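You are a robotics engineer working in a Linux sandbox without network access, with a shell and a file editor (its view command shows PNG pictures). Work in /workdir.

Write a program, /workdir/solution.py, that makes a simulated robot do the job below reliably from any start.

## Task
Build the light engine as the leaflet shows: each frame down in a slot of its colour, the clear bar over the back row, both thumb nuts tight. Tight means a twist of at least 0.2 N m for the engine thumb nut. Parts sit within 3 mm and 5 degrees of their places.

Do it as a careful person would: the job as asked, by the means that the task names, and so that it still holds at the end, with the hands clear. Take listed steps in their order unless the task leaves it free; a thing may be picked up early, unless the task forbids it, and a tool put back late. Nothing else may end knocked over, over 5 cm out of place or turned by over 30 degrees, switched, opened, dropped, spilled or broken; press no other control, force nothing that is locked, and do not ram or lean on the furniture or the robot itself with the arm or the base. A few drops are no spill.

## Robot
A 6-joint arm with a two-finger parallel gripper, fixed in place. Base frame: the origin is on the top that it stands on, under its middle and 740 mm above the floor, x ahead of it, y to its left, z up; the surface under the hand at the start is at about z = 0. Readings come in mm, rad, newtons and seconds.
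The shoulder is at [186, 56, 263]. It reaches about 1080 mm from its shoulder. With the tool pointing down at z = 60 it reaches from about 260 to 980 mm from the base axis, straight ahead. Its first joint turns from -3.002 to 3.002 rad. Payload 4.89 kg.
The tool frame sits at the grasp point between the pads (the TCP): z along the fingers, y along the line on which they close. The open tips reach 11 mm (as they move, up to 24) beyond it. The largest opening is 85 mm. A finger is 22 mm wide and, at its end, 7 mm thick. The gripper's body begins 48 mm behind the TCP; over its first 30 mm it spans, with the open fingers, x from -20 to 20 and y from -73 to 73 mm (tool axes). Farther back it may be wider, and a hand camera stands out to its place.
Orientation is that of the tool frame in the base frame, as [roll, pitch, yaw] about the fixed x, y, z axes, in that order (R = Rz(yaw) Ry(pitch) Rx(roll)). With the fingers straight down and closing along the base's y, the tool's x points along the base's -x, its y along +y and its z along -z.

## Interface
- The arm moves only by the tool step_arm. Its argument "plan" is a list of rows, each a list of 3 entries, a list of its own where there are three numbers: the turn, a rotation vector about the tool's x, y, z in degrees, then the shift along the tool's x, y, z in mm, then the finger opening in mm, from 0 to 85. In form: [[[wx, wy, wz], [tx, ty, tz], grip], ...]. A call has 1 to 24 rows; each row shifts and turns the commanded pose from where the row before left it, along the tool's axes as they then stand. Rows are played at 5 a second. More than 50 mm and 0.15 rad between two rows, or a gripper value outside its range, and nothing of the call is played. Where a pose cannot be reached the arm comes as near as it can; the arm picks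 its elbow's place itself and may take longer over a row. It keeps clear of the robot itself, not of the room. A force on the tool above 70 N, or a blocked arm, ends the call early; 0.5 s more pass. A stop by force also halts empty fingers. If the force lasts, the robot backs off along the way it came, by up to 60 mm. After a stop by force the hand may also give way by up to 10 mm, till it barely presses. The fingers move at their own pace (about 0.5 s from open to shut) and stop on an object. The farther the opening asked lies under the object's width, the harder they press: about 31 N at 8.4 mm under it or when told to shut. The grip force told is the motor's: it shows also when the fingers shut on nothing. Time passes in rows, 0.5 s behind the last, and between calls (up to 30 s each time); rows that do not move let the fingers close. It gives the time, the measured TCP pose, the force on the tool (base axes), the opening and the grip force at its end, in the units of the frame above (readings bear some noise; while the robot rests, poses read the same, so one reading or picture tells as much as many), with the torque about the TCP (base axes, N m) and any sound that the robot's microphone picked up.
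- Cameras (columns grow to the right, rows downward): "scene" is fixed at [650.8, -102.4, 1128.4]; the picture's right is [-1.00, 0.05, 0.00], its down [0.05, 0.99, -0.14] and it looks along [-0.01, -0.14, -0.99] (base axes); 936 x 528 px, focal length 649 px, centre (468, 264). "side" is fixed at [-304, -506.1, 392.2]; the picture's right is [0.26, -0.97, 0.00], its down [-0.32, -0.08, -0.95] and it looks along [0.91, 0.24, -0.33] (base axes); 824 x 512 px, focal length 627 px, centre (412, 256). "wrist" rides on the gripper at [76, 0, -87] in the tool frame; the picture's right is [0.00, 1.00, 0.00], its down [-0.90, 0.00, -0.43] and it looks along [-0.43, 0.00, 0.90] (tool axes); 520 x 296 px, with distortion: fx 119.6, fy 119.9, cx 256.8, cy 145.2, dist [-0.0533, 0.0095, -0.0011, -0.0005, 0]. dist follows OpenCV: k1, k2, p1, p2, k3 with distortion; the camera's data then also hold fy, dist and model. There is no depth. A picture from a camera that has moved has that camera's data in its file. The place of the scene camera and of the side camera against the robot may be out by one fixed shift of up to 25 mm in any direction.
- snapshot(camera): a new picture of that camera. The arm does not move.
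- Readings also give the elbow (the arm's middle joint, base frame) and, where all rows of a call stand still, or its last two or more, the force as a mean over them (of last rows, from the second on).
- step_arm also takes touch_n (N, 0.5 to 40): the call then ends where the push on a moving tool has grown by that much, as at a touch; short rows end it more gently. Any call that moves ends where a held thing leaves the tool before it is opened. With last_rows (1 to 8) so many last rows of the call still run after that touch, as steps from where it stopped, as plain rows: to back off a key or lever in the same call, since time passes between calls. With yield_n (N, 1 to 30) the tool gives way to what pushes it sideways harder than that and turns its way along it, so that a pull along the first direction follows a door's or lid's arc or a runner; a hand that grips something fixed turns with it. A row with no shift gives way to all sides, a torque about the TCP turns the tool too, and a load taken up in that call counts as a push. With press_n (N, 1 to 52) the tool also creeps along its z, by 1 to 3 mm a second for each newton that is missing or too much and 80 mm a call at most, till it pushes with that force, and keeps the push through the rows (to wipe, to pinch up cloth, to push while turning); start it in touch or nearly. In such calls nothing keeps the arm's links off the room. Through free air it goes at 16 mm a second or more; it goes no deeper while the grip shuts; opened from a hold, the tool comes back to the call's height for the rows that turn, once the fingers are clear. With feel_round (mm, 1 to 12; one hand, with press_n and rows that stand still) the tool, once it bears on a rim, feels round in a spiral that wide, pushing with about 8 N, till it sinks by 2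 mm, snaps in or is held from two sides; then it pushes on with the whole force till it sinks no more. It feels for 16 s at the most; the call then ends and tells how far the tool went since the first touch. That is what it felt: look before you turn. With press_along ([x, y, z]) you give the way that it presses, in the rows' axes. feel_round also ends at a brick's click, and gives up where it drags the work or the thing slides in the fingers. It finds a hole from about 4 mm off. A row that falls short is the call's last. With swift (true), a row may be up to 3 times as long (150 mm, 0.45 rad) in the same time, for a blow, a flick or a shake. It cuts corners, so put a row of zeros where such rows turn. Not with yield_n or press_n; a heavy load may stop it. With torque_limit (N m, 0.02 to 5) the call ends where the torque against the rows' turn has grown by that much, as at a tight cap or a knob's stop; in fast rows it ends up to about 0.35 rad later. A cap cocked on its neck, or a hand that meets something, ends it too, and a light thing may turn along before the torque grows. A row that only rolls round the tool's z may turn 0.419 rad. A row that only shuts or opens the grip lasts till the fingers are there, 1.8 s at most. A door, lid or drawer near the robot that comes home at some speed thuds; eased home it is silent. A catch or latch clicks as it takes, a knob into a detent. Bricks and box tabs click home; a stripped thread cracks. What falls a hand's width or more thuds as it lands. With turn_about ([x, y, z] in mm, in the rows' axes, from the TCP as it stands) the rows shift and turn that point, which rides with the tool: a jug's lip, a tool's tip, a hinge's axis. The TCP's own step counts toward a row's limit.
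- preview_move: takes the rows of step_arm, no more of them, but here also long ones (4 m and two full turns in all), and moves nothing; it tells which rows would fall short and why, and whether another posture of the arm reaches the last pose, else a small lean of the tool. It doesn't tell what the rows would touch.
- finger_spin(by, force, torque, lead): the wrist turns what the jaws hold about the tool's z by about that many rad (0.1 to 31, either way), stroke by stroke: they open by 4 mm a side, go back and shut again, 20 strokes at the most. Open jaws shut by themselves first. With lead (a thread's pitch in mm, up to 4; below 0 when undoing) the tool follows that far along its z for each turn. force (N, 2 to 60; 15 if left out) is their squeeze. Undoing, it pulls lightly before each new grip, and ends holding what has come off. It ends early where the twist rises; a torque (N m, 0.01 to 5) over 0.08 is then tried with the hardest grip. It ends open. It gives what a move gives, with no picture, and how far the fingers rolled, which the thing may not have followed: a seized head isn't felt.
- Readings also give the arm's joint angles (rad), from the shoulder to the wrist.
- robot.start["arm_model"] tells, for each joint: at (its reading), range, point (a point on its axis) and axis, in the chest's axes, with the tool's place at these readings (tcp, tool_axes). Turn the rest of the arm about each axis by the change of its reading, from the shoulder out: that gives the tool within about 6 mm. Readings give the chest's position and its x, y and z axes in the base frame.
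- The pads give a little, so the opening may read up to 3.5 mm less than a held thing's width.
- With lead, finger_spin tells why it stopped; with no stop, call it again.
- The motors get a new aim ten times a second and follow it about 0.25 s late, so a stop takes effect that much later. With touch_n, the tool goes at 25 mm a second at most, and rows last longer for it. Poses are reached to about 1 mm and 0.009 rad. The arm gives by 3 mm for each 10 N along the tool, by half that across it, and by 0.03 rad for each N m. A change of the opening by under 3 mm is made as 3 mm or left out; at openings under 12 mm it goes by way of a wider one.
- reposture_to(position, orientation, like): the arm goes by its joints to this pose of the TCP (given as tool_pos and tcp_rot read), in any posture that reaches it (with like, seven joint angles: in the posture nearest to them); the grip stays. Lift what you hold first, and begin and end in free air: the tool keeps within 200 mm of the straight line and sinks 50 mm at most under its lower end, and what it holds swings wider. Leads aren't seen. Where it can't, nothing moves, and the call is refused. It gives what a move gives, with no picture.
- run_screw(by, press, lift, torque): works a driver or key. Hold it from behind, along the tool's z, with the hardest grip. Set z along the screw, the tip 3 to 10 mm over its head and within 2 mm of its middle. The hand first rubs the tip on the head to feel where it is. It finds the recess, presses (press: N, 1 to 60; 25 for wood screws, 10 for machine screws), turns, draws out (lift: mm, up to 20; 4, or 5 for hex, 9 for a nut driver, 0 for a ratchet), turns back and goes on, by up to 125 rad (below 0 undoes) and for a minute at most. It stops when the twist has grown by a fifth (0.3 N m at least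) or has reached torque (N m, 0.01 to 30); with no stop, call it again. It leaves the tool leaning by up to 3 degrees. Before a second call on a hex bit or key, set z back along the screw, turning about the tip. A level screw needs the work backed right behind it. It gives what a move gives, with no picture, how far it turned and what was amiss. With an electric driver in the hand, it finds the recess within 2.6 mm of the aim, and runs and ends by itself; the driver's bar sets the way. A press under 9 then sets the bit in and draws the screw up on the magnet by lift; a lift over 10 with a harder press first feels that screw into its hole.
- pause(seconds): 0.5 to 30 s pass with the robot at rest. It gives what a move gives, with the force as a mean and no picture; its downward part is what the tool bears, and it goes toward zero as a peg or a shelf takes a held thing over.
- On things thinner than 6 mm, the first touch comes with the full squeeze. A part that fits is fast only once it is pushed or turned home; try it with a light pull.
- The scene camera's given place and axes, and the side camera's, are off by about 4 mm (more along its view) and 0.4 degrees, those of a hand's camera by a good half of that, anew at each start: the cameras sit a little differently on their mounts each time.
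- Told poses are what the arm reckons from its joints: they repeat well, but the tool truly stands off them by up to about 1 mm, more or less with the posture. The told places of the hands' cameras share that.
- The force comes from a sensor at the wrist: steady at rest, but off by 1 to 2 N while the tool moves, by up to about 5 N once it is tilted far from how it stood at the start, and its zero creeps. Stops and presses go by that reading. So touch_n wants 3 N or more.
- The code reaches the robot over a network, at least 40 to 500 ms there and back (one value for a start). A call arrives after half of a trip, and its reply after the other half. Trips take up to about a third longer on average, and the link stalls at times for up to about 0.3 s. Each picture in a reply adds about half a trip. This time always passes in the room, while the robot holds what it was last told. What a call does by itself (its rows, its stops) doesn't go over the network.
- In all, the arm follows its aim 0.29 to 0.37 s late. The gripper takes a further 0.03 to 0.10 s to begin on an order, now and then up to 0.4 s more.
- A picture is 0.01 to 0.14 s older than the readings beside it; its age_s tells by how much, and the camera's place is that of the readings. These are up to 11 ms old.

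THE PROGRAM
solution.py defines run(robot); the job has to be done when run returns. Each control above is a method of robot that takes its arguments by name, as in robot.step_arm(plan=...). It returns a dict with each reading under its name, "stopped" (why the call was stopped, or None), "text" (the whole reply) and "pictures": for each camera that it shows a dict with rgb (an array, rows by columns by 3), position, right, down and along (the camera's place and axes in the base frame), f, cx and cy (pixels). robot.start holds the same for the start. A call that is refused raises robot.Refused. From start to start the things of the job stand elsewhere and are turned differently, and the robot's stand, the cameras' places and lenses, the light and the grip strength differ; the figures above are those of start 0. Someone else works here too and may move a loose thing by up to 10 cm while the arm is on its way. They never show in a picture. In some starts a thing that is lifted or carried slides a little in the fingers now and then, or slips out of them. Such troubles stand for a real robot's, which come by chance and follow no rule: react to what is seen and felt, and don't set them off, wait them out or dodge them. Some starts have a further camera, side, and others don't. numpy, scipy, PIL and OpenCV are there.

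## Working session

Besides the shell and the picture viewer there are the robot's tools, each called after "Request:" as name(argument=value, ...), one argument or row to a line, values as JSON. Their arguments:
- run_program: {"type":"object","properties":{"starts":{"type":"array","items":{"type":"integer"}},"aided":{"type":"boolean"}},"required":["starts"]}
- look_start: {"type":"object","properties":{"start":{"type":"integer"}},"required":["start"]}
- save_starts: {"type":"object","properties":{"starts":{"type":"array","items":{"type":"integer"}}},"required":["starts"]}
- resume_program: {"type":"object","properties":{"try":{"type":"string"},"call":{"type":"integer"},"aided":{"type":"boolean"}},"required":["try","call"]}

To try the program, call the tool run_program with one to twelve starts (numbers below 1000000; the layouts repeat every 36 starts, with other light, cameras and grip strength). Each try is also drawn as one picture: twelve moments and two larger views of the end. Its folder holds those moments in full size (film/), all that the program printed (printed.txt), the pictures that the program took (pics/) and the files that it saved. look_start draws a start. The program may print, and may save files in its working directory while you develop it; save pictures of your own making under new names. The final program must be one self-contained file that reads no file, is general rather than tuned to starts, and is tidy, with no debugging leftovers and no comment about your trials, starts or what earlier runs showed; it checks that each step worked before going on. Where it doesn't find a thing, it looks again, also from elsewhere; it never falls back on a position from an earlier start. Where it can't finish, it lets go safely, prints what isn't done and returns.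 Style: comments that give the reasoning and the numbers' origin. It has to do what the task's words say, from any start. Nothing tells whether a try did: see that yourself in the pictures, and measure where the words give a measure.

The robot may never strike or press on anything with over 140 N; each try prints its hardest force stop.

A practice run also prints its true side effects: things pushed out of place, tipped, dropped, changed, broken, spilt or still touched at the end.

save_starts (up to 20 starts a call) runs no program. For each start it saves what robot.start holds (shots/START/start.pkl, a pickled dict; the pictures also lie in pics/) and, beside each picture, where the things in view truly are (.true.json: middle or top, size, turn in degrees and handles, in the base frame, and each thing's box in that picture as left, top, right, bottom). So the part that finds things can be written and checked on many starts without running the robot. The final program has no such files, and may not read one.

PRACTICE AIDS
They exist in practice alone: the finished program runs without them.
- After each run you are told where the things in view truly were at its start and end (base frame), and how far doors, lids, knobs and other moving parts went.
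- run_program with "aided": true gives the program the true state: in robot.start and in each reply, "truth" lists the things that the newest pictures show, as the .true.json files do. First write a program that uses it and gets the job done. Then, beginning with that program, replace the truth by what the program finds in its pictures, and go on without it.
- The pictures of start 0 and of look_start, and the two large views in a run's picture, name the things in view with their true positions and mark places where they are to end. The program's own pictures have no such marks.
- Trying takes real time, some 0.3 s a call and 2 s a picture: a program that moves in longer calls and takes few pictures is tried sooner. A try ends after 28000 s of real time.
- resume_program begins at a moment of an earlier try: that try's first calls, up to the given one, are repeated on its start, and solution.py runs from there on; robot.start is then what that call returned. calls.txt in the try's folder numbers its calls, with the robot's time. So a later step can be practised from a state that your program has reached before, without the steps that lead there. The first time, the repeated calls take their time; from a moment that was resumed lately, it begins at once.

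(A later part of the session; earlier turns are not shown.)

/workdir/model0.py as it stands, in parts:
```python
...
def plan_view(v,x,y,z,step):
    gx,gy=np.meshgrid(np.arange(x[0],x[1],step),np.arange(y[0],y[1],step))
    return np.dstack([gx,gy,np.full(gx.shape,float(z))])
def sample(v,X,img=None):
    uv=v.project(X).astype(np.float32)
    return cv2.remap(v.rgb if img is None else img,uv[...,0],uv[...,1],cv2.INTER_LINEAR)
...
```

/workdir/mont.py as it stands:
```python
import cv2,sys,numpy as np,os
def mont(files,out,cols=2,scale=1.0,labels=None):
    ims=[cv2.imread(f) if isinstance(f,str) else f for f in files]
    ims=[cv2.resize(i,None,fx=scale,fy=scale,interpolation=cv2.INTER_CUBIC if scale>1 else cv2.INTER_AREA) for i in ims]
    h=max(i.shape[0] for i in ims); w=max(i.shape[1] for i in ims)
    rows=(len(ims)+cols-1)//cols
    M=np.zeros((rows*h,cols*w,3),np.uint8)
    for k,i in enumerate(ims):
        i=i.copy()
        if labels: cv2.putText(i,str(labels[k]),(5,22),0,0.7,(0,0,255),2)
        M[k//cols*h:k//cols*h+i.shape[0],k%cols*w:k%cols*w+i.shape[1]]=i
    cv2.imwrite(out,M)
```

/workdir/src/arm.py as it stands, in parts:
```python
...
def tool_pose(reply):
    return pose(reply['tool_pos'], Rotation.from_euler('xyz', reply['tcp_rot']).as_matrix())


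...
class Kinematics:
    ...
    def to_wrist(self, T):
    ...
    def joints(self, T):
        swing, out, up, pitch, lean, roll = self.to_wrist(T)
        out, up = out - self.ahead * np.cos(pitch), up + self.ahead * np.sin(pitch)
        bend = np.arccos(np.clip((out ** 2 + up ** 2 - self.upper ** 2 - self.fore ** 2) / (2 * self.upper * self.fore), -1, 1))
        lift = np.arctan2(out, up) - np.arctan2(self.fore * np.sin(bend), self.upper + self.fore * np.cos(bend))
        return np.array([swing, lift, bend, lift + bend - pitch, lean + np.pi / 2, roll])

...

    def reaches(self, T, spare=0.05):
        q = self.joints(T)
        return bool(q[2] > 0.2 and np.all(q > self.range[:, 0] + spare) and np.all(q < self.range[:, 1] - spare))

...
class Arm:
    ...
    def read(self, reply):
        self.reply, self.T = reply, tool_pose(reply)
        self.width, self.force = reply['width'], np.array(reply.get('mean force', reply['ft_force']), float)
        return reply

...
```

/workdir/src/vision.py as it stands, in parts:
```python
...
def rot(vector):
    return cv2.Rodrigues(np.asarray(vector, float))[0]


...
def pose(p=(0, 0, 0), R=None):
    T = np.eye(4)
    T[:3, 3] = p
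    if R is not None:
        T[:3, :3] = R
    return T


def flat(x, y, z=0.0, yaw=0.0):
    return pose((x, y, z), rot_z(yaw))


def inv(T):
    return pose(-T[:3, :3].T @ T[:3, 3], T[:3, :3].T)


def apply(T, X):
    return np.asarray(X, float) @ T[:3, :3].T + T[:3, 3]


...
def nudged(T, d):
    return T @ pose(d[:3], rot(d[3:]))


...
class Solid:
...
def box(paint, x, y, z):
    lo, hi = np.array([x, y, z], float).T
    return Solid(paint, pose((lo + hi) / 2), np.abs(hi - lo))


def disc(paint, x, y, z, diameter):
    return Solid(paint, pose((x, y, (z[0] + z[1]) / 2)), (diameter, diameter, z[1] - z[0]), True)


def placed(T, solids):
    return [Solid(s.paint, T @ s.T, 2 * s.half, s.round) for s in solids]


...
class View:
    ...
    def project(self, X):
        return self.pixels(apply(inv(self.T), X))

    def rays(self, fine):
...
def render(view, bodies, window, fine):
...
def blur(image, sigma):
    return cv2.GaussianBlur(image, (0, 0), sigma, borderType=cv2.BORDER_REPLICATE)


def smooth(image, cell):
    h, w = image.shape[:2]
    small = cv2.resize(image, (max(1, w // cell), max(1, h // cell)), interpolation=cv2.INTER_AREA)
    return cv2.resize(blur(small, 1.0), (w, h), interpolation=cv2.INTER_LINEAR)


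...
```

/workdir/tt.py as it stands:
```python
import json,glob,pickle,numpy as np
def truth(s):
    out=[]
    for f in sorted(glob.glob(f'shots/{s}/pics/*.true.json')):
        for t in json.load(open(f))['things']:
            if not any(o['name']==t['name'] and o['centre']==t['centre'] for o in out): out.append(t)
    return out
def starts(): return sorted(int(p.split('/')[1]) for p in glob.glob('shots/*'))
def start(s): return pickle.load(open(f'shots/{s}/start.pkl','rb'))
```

```bash
cd /workdir && mkdir -p old && cp -r src old/src0 && cat > src/models.py <<'EOF'
from vision import *

# ---------------------------------------------------------------------------------------------
# Shapes. Sizes are in mm, measured in the hand camera's pictures, by touch and by the jaws.
# A paint that ends in "." looks alike from all sides.
# ---------------------------------------------------------------------------------------------

DECK, GUIDE_TOP, POST_TOP, STUD_TOP, POST_X, BACK_ROW = 12.0, 33.0, 52.5, 71.0, 164.0, 76.0

# The slots in the leaflet's order: colour, x, y, and the turn of the frame's width. The engine's
# x points to the right and its y to the back, as seen from the side of its name plate.
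SLOTS = [('red', -86, 0, 90), ('green', -52, 34, 0), ('blue', -18, 0, 90),
         ('brown', -128, 76, 45), ('brown', -128, 0, -45), ('brown', 24, 0, 45),
         ('yellow', 24, 76, 45), ('purple', -52, 76, 45),
         ('orange', -128, 38, 0), ('orange', -90, 76, 90),
         ('teal', 60, 76, 90), ('pink', 86, 76, 90), ('white', 112, 76, 90), ('white', 138, 76, 90)]
POCKETS = [flat(0, y, 6) for y in range(-108, 109, 36)]
ALONG_Y = rot([-np.pi / 2, 0, 0])


def channels(inner, outer, lip, gap, wall, top):
    """Two upright U-shaped guides that face each other along x."""
    z, solids = (DECK, top), []
    for s in (-1, 1):
        solids.append(box('guide.', (s * inner, s * outer), (-wall, wall), z))
        solids += [box('guide.', (s * lip, s * inner), (t * gap, t * wall), z) for t in (-1, 1)]
    return solids


def engine_shape():
    solids = [box('plate', (-178, 178), (-100, 102), (0, 4)), box('deck', (-174, 174), (-30, 100), (4, DECK)),
              box('deck', (-88, -16), (-96, -30), (4, DECK)), box('label.', (28, 138), (-77.5, -47), (0, 4.2))]
    for colour, x, y, turn in SLOTS:
        mark = [box(colour + '.', (-13.8, 13.8), (-6.1, 6.1), (7, DECK + 0.1))]
        solids += placed(flat(x, y, 0, turn), channels(19, 21.3, 14.6, 3.7, 6.1, GUIDE_TOP) + mark)
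    solids += placed(flat(113, 0), channels(21, 23.3, 16.7, 6.7, 9, 30))
    solids += placed(flat(-52, 0), channels(15.8, 18.4, 7.7, 15.8, 18.4, 20))
    solids += placed(flat(-52, -36), channels(27, 29.6, 23.3, 3.5, 6.2, GUIDE_TOP))
    for x in (-POST_X, POST_X):
        solids += [disc('guide.', x, BACK_ROW, (DECK, POST_TOP), 15), disc('stud', x, BACK_ROW, (POST_TOP, STUD_TOP), 5)]
    return solids


def rack_shape():
    solids = [box('rack', (-26, 26), (-126.5, 126.5), (0, 6))]
    solids += [box('wall', (s * 19.7, s * 22.2), (-126.5, 126.5), (6, 19)) for s in (-1, 1)]
    ends = [-126.5] + [P[1, 3] + s * 4.2 for P in POCKETS for s in (-1, 1)] + [126.5]
    return solids + [box('block', (-19.7, 19.7), ends[k:k + 2], (6, 18)) for k in range(0, 16, 2)]


def frame_shape(colour):
    solids = [box(colour, (-18, 18), (-3, 3), z) for z in ((0, 5), (31, 40))]
    solids += [box(colour, (s * 14, s * 18), (-3, 3), (5, 31)) for s in (-1, 1)]
    solids.append(box('pane.', (-14, 14), (-1.5, 1.5), (5, 31)))
    if colour in ('red', 'green', 'blue'):
        solids.append(box('ribbon', (-10, 10), (-0.5, 0.5), (40, 50)))
    return solids


def lens_shape():
    rings = [((7.4, 25), 31.7), ((-7, 7.4), 36.5), ((-20, -7), 40.9), ((-31, -20), 39)]
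    barrel = [disc('black.', 0, 0, y, diameter) for y, diameter in rings]
    return [box('flange', (-26, 26), (25, 31), (0, 48))] + placed(pose((0, 0, 24), ALONG_Y), barrel)


def fan_shape():
    label = placed(pose((0, 0, 20), ALONG_Y), [disc('label.', 0, 0, (-6.1, 0), 14)])
    return [box('black', (-20, 20), (-6, 6), (0, 40))] + label


def prism_shape():
    return [box('cap', (-15, 15), (-15, 15), z) for z in ((0, 3), (32, 34))] + [box('glass', (-14.3, 14.3), (-14.3, 14.3), (3, 32))]


def bar_shape():
    return [box('clear', (-177, 177), (-19.5, 19.5), (0, 4)), box('handle', (-35, 35), (-7, 7), (4, 22))]


def nut_shape():
    return [disc('brass', 0, 0, (8, 20), 25), disc('brass', 0, 0, (0, 8), 14)]


def leaflet_shape():
    """A board 306 mm high that leans back at 60 degrees from its foot, which runs along x."""
    lean = pose(R=rot([np.radians(60), 0, 0]))
    return placed(lean, [box('paper', (-212.5, 212.5), (0, 306), (-4, 0))]) + [box('easel', (-150, 150), (20, 190), (0, 10))]


def stand_shape():
    """The robot's plate with the drum under it and its mast, in the base frame."""
    return [box('stand', (-117, 153), (-210, 210), (60, 100)), disc('stand', 0, 0, (0, 60), 260), disc('stand', -82, -173, (100, 1300), 60)]


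def tip(opening):
    """How far the finger tips reach beyond the TCP: they swing on links 57 mm long."""
    return -32.7 + np.sqrt(57 ** 2 - (opening / 2 - 6) ** 2)


def strut(a, b, thick, wide):
    """A link of the gripper between two points (y, z) of the tool frame."""
    (y, z), (dy, dz) = np.add(a, b) / 2, np.subtract(b, a)
    return Solid('hand', pose((0, y, z), rot([np.arctan2(dz, dy), 0, 0])), (wide, np.hypot(dy, dz) + thick, thick))


def hand_shape(opening, shut=None):
    """The hand in the tool frame, the two pads first; with shut, the pads fill their way to that opening."""
    shut = opening if shut is None else shut
    y, z = opening / 2, tip(opening)
    solids = [box('hand', (-11, 11), (s * shut / 2, s * (y + 7.5)), (z - 38, tip(shut))) for s in (-1, 1)]
    for s in (-1, 1):
        knuckle, heel = (s * (y + 6.7), z - 44.3), (s * (y + 24.6), z - 50.8)
        solids += [strut((s * (y + 8), z - 27), heel, 11, 15), strut(knuckle, heel, 12, 27),
                   strut((s * 12.7, -77), knuckle, 12, 39), strut((s * 35, -83), heel, 16, 27)]
    return solids + [box('hand', (-30, 30), (-42, 42), (-145, -64)), box('hand', (30, 97), (-18, 18), (-120, -83)),
                     box('hand', (-64, -30), (-25, 25), (-125, -82))]
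EOF
cat > t11.py <<'EOF'
import sys; sys.path.insert(0,'src')
from models import *
from arm import *
import pickle
from mont import mont
HE,ENG12=pickle.load(open('cal12.pkl','rb'))
def outline(v,bodies,k=3,win=None):
    win=win or (0,0,v.w,v.h)
    lab,dep,faces,_=render(v,bodies,win,k)
    im=cv2.resize(v.rgb[win[1]:win[3],win[0]:win[2]],None,fx=k,fy=k,interpolation=cv2.INTER_CUBIC)
    im=np.clip(255*(np.clip(im,0,255)/255)**0.6,0,255).astype(np.uint8)
    m=lab
    e=(m!=np.roll(m,1,0))|(m!=np.roll(m,1,1))
    im[e]=(255,0,0)
    return im[:,:,::-1].copy()
if __name__=='__main__':
    S=pickle.load(open('runs/014_start12/shots.pkl','rb'))+pickle.load(open('runs/015_start12/shots.pkl','rb'))+pickle.load(open('runs/005_start12/shots.pkl','rb'))
    S=[s for s in S if s.get('cam','wrist')=='wrist' and s['rgb'].shape[0]==296]
    print([round(s.get('width',85)) for s in S])
    ims=[]
    for w in (0,12,24,40,54,85):
        P=min(S,key=lambda s:abs(s.get('width',85)-w)); v=View(P); v.T=nudged(v.T,HE)
        T=P['T'] if 'T' in P else tool_pose(P)
        ims.append(outline(v,[(T,hand_shape(P.get('width',85))[:-2])],2,(0,120,520,296)))
    mont(ims,'v/a.png',2)
EOF
python3 t11.py
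```

```text
[24, 12, 12, 12, 20, 54, 40, 40, 40, 49, 26, 14, 26, 14, 14, 24, 42, 26, 40, 43, 0, 85, 85, 85, 85, 85, 85, 85, 85, 85, 85, 85, 85, 85, 85, 85, 85, 85, 85, 85, 85, 85, 85, 85, 85, 85, 60, 40, 20, 14, 8, 0]
```

View /workdir/v/a.png

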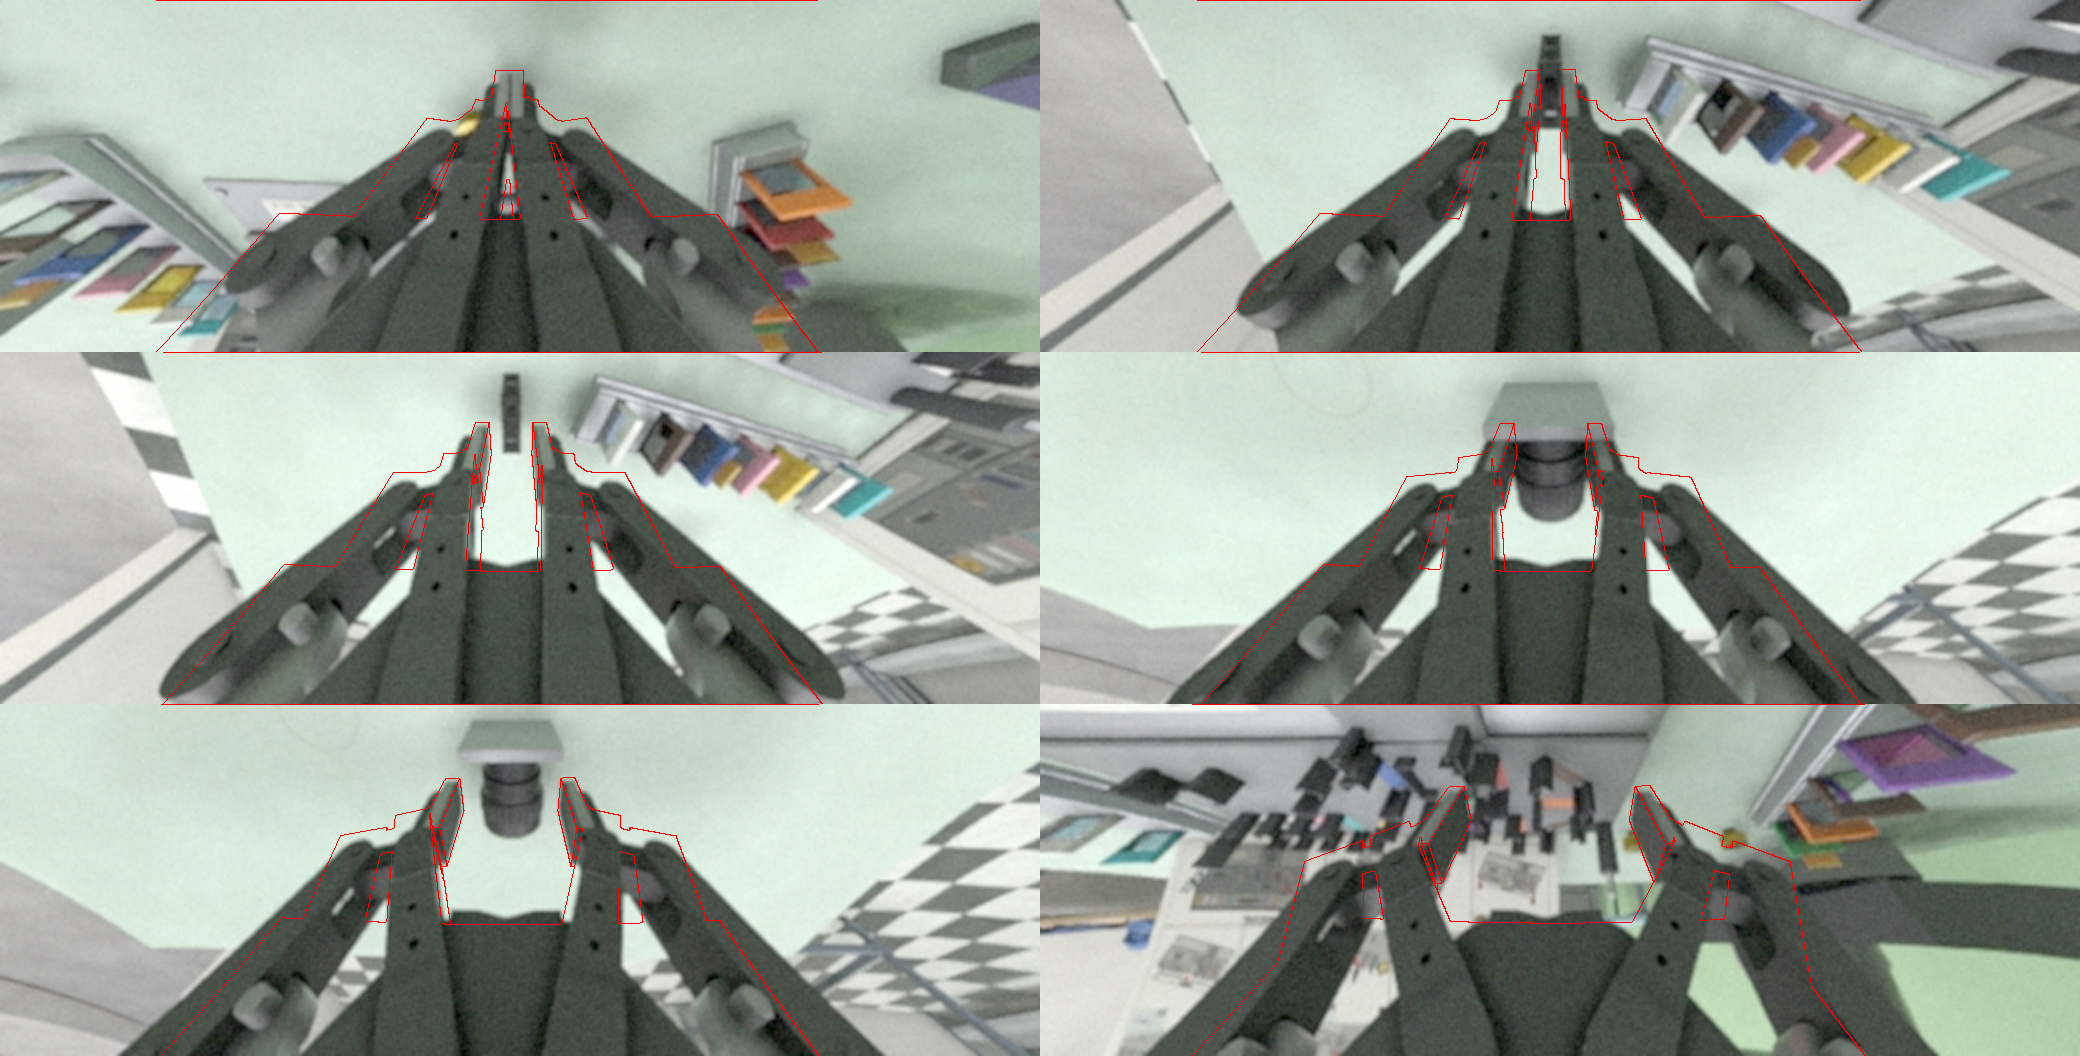

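```bash
cd /workdir && python3 - <<'EOF'
s=open('src/models.py').read()
s=s.replace("""        solids += [strut((s * (y + 8), z - 27), heel, 11, 15), strut(knuckle, heel, 12, 27),
                   strut((s * 12.7, -77), knuckle, 12, 39), strut((s * 35, -83), heel, 16, 27)]
    return solids + [box('hand', (-30, 30), (-42, 42), (-145, -64)),""","""        solids += [strut((s * (y + 6), z - 19), (s * (y + 14), z - 42), 10, 15), strut(knuckle, heel, 12, 27),
                   strut((s * 12.7, -77), knuckle, 12, 39), strut((s * (58 + y / 7), -62 - y * 0.55), heel, 15, 27)]
    return solids + [box('hand', (-31, 31), (-42, 42), (-145, -63)),""")
open('src/models.py','w').write(s)
s=open('src/arm.py').read()
s=s.replace("""    def reaches(self""","""    def links(self, T):
        \"\"\"The arm as rods (end, end, radius) when the tool is at T; the radii are read from pictures of it.\"\"\"
        swing, lift, bend = self.joints(T)[:3]
        _, out, up = self.to_wrist(T)[:3]
        elbow = self.upper * np.array([np.sin(lift), 0, np.cos(lift)])
        wrist = elbow + self.fore * np.array([np.sin(lift + bend), 0, np.cos(lift + bend)])
        centre, y = np.array([out, self.beside, up]), np.array([0, 1.0, 0])
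        knee, z = wrist + self.beside * y, rot([0, 0, -swing]) @ T[:3, 2]
        rods = [(0 * y, (0, 0, -160), 66), (0 * y, 160 * y, 64), (138 * y, elbow + 138 * y, 60), (elbow + 160 * y, elbow, 62),
                (elbow + 7 * y, wrist + 7 * y, 45), (wrist - 15 * y, knee, 43), (knee + 0.2 * (knee - centre), centre, 43),
                (centre - 20 * z, centre + 100 * z, 43)]
        turn = pose(self.base, rot([0, 0, swing]))
        return [(apply(turn, a), apply(turn, b), r) for a, b, r in rods]

    def reaches(self""")
open('src/arm.py','w').write(s)
EOF
cat > t12.py <<'EOF'
from t11 import *
from tt import *
def rod(a,b,r):
    d=b-a;L=np.linalg.norm(d);z=d/L;x=np.cross(z,[.3,.5,.81]);x/=np.linalg.norm(x)
    return Solid('arm.',pose((a+b)/2,np.c_[x,np.cross(z,x),z]),(2*r,2*r,L+1.2*r),True)
ims=[]
for s,c in ((0,'scene'),(1,'scene'),(5,'scene'),(8,'scene'),(0,'side'),(12,'side')):
    S=start(s);v=View(S['pictures'][c]);k=Kinematics(S);T=tool_pose(S)
    ims.append(outline(v,[(T,hand_shape(85)),(np.eye(4),[rod(*r) for r in k.links(T)]),(np.eye(4),stand_shape())],1))
mont(ims,'v/a.png',2)
EOF
python3 t12.py
```

```text
(no output)
```

View /workdir/v/a.png

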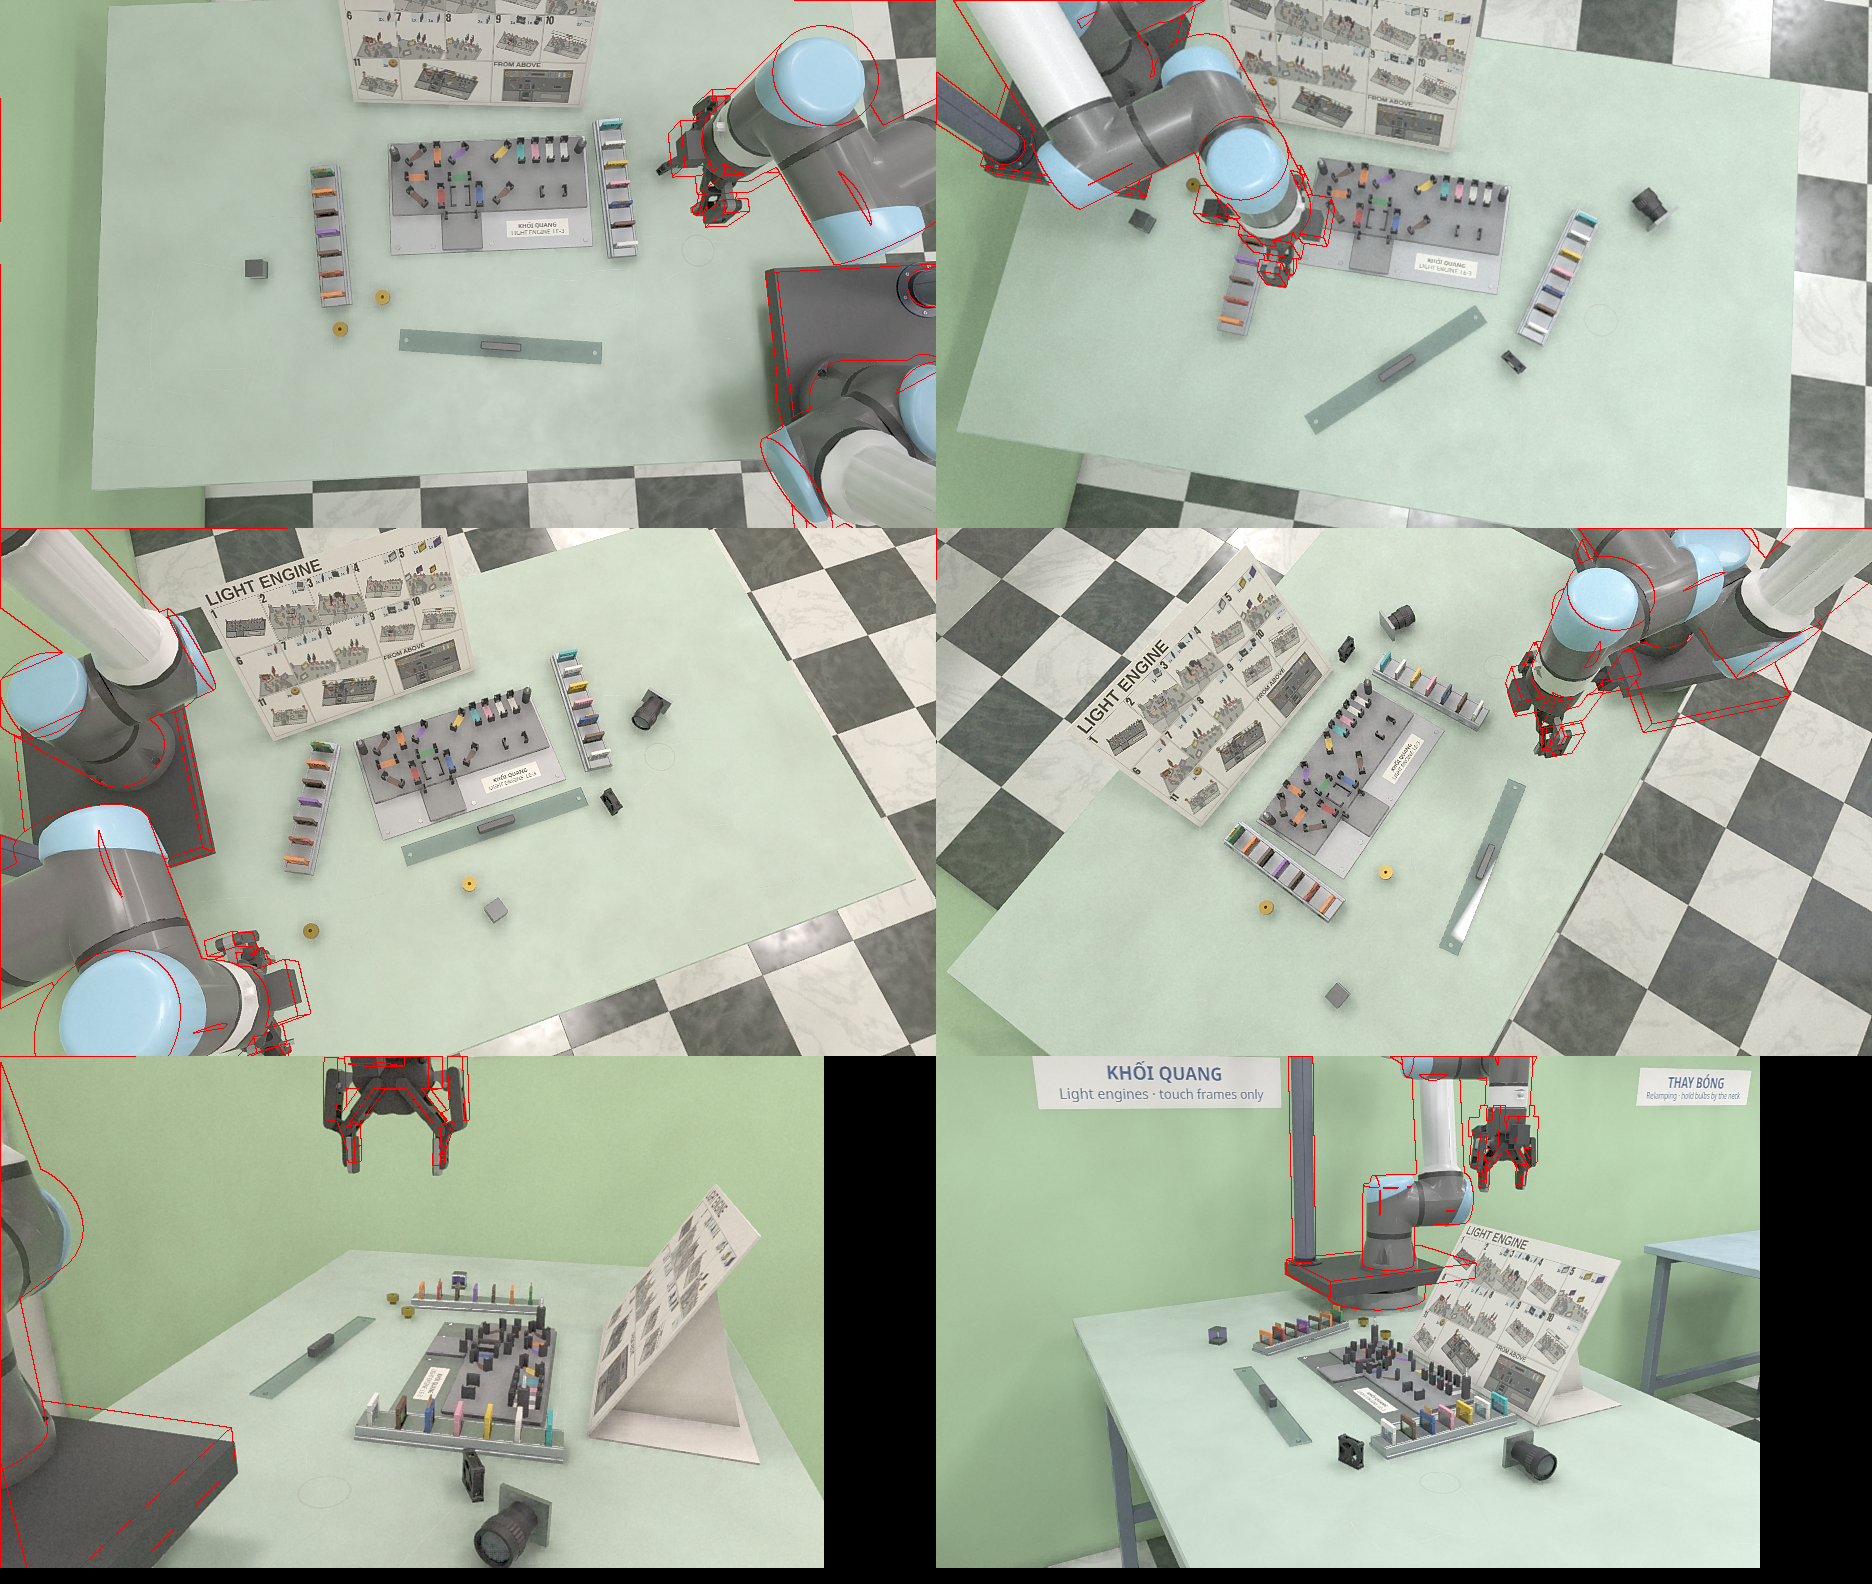

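```bash
cd /workdir && cat > t13.py <<'EOF'
from t11 import *
from tt import *
from model0 import plan_view,sample
ims=[];L=[]
for s in [x for x in starts() if x<36 or x==40]:
    S=start(s);v=View(S['pictures']['scene'])
    X=plan_view(v,(-300,340),(-400,400),100,3.0)
    im=np.clip(255*(np.clip(sample(v,X),0,255)/255)**0.6,0,255).astype(np.uint8)[::-1,:,::-1].copy()
    f=lambda x,y:(int((x+300)/3),int((400-y)/3))
    cv2.rectangle(im,f(-117,-210),f(153,210),(0,0,255),1); cv2.circle(im,f(-82,-173),10,(0,0,255))
    ims.append(im);L.append(s)
mont(ims,'v/a.png',9,labels=L)
EOF
python3 t13.py
```

```text
(no output)
```

View /workdir/v/a.png

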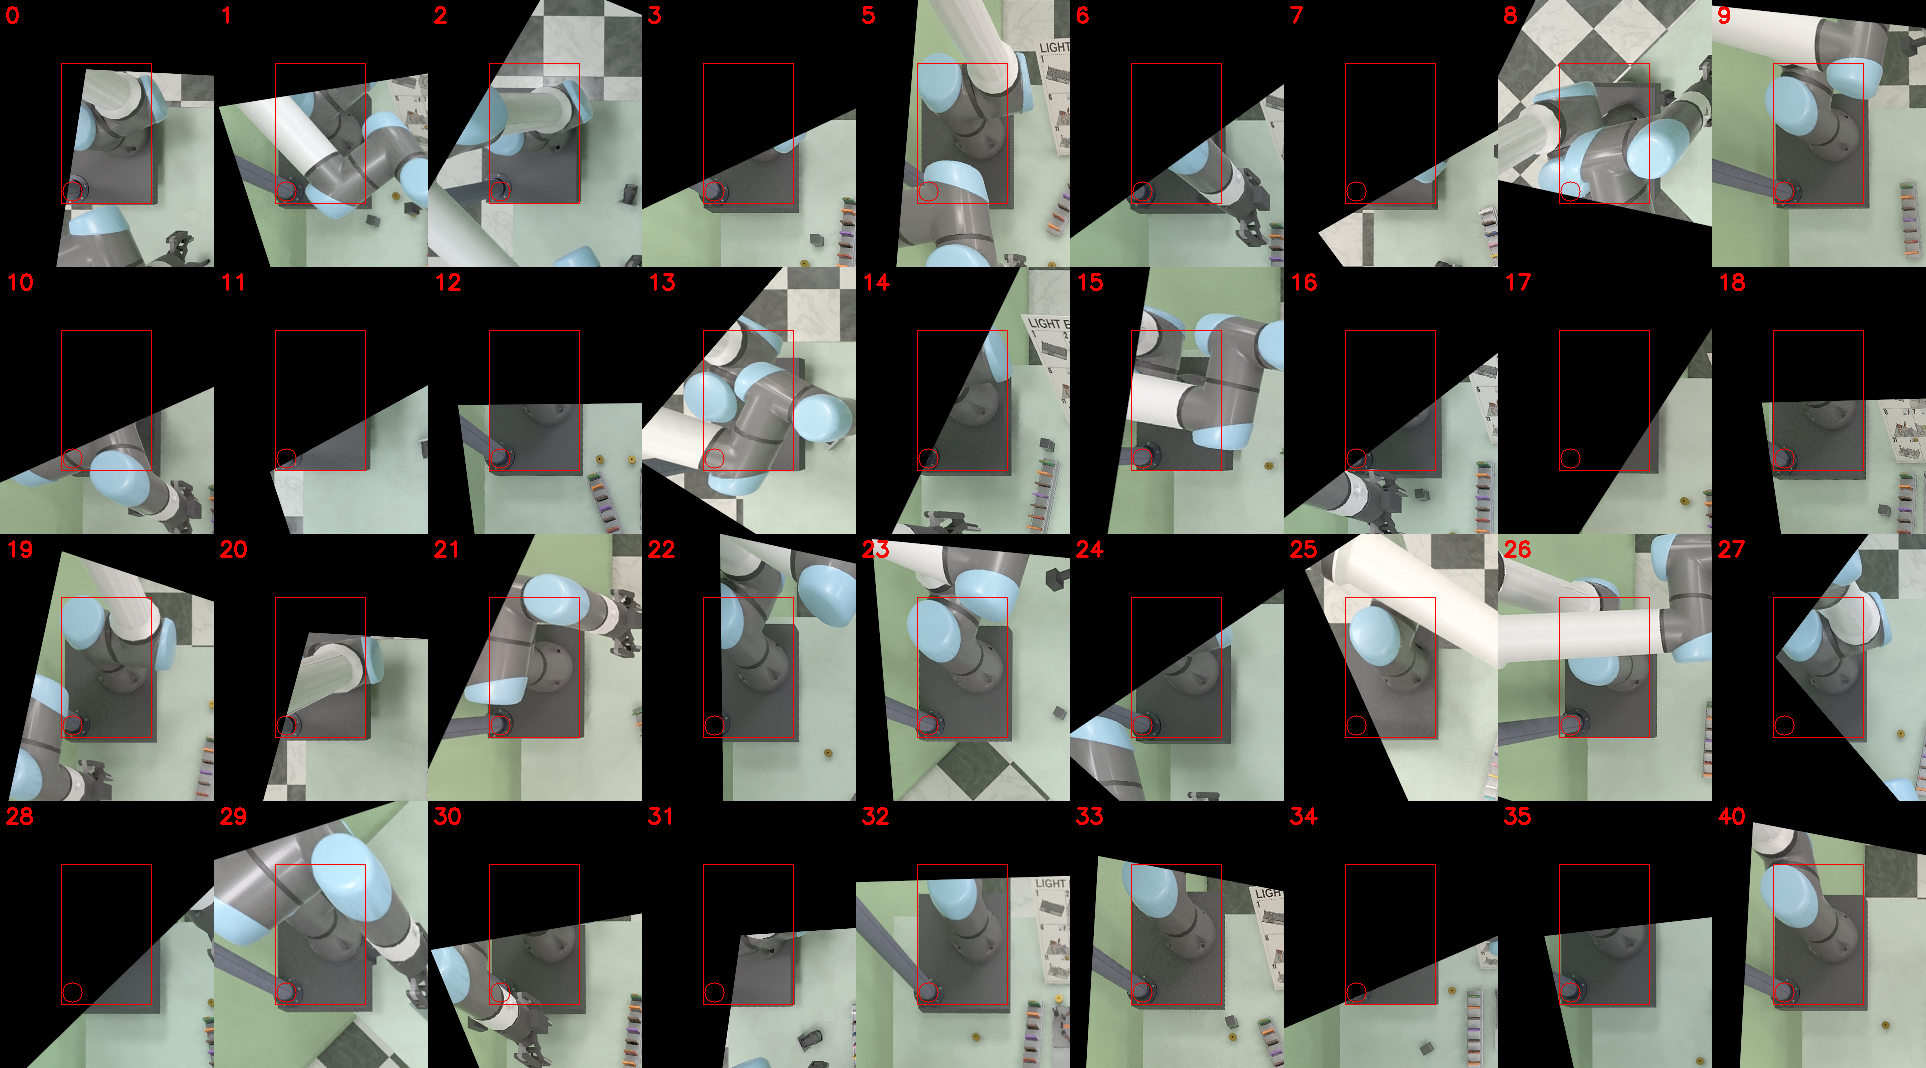

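```bash
cd /workdir && sed -i "s/box('stand', (-117, 153), (-210, 210), (60, 100)), disc('stand', 0, 0, (0, 60), 260)/box('stand', (-118, 158), (-215, 125), (60, 102)), disc('stand', 10, 0, (0, 60), 280)/" src/models.py && cat > t14.py <<'EOF'
from t11 import *
from tt import *
from model0 import plan_view,sample
E=pickle.load(open('eng_scene.pkl','rb'))
ims=[];L=[]
for s in [x for x in starts() if x<36 or x==40]:
    S=start(s);v=View(S['pictures']['scene']);T=E[s][0]
    X=apply(T,plan_view(v,(-900,900),(-650,550),0,5.5))
    im=np.clip(255*(np.clip(sample(v,X),0,255)/255)**0.8,0,255).astype(np.uint8)[::-1,:,::-1].copy()
    f=lambda x,y:(int((x+900)/5.5),int((550-y)/5.5))
    cv2.rectangle(im,f(-560,-400),f(560,260),(0,0,255),1)
    b=apply(inv(T),[60,0,0]); cv2.circle(im,f(*b[:2]),6,(255,0,0),2)
    ims.append(im);L.append(s)
mont(ims,'v/a.png',6,labels=L)
EOF
python3 t14.py
```

```text
(no output)
```

View /workdir/v/a.png

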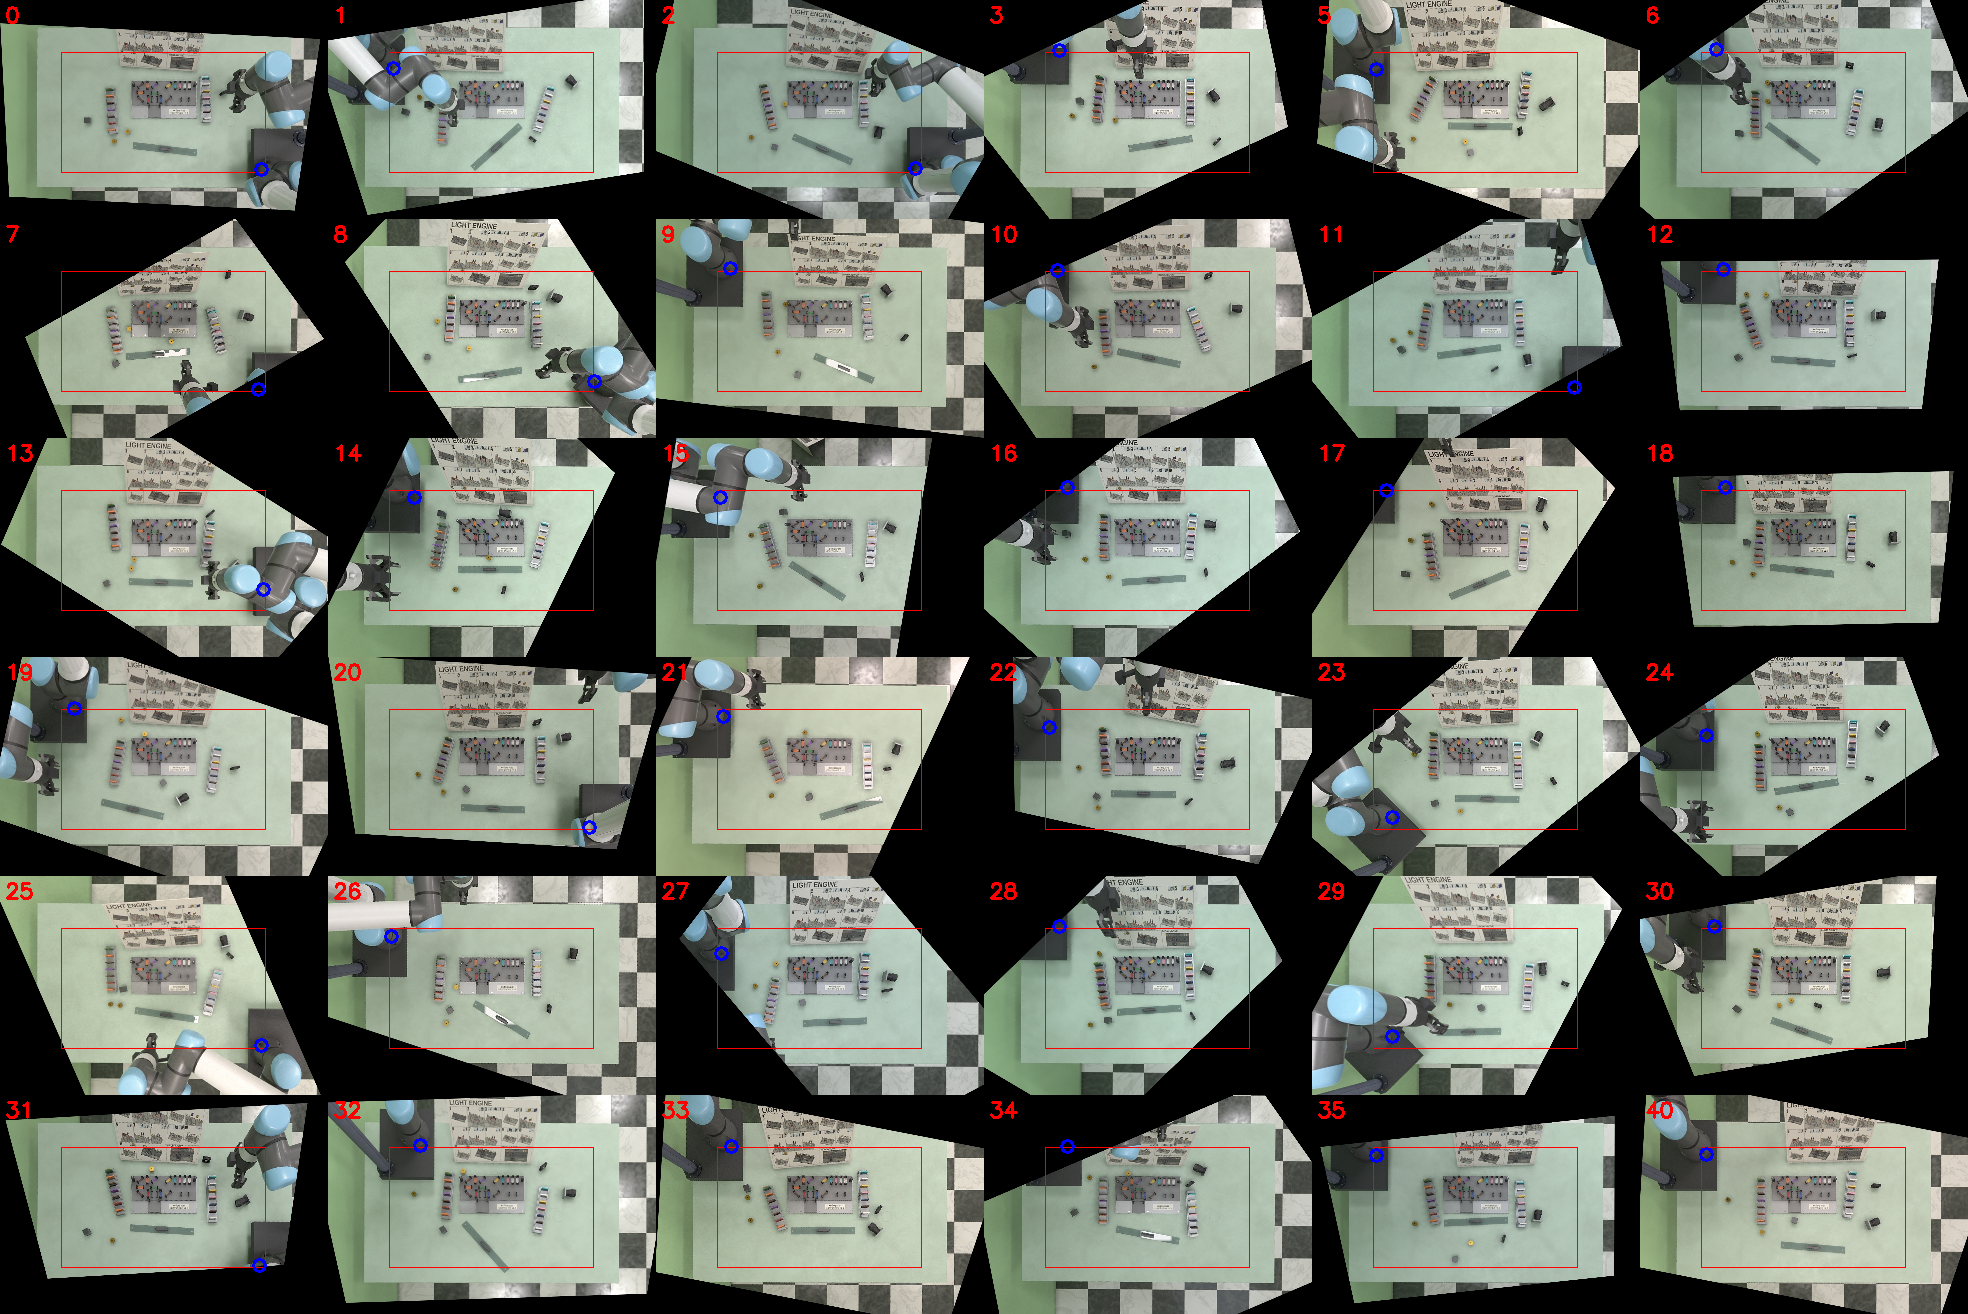

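```bash
cd /workdir && cat > t15.py <<'EOF'
from t11 import *
from tt import *
E=pickle.load(open('eng_scene.pkl','rb'))
TABLE=np.array([150,175,152],np.float32)
ims=[]
for s in (0,7,9,11,14,21,25,34):
    S=start(s);v=View(S['pictures']['scene']);T=E[s][0]
    rx,ry=v.rays(1); D=np.dstack([rx,ry,np.ones_like(rx)])@(inv(T)@v.T)[:3,:3].T; o=(inv(T)@v.T)[:3,3]
    X=o-D*(o[2]/D[...,2:]); on=(abs(X[...,0])<680)&(X[...,1]>-460)&(X[...,1]<380)
    I=blur(v.rgb,0.7); t=np.median(I[on],0); I=I*TABLE/t
    sc=(I@TABLE)/(TABLE@TABLE); ch=np.linalg.norm(I-sc[...,None]*TABLE,axis=2)
    w=(on&(ch<8)&(sc>0.7)&(sc<1.3)).astype(np.float32)
    loc=(smooth(I*w[...,None],24)+0.01*TABLE)/(smooth(w,24)[...,None]+0.01); I=I*TABLE/loc
    sc=(I@TABLE)/(TABLE@TABLE); ch=np.linalg.norm(I-sc[...,None]*TABLE,axis=2)
    d=np.linalg.norm(I-np.clip(sc,0.8,1.15)[...,None]*TABLE,axis=2)
    c=v.project(T[:3,3]).astype(int); sl=np.s_[max(c[1]-170,0):c[1]+230,max(c[0]-320,0):c[0]+320]
    print(s,t,np.percentile(loc[on][:,1],[2,98]),np.percentile(ch[w>0],[50,95]))
    ims+=[np.clip(I[sl],0,255).astype(np.uint8)[:,:,::-1],np.dstack([np.clip(d*5,0,255)*on]*3).astype(np.uint8)[sl]]
mont(ims,'v/a.png',4,0.78)
EOF
python3 t15.py
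```

```text
0 [141.19122 158.23495 138.33087] [155.41961182 200.18097717] [0.61005983 1.58211132]
7 [150.82681 164.65631 140.13516] [147.77510071 199.2565918 ] [0.66690314 1.64193872]
9 [152.61093 165.2884  141.6123 ] [146.9185437  197.47706299] [0.56384295 1.50181645]
11 [137.3736  163.00327 147.11945] [149.9039743  192.51946411] [0.82935372 1.92878674]
14 [167.65793 185.17432 164.12418] [137.79609375 207.09749146] [0.60592642 1.93241894]
21 [182.77121 190.00194 165.01004] [145.26436462 189.61597595] [0.48515704 1.24103644]
25 [168.76038 182.42902 154.20576] [153.30977173 202.3550592 ] [0.92933595 2.17986722]
34 [143.9541  159.79973 143.75705] [141.24417419 200.69937134] [0.70332512 1.80430846]
```

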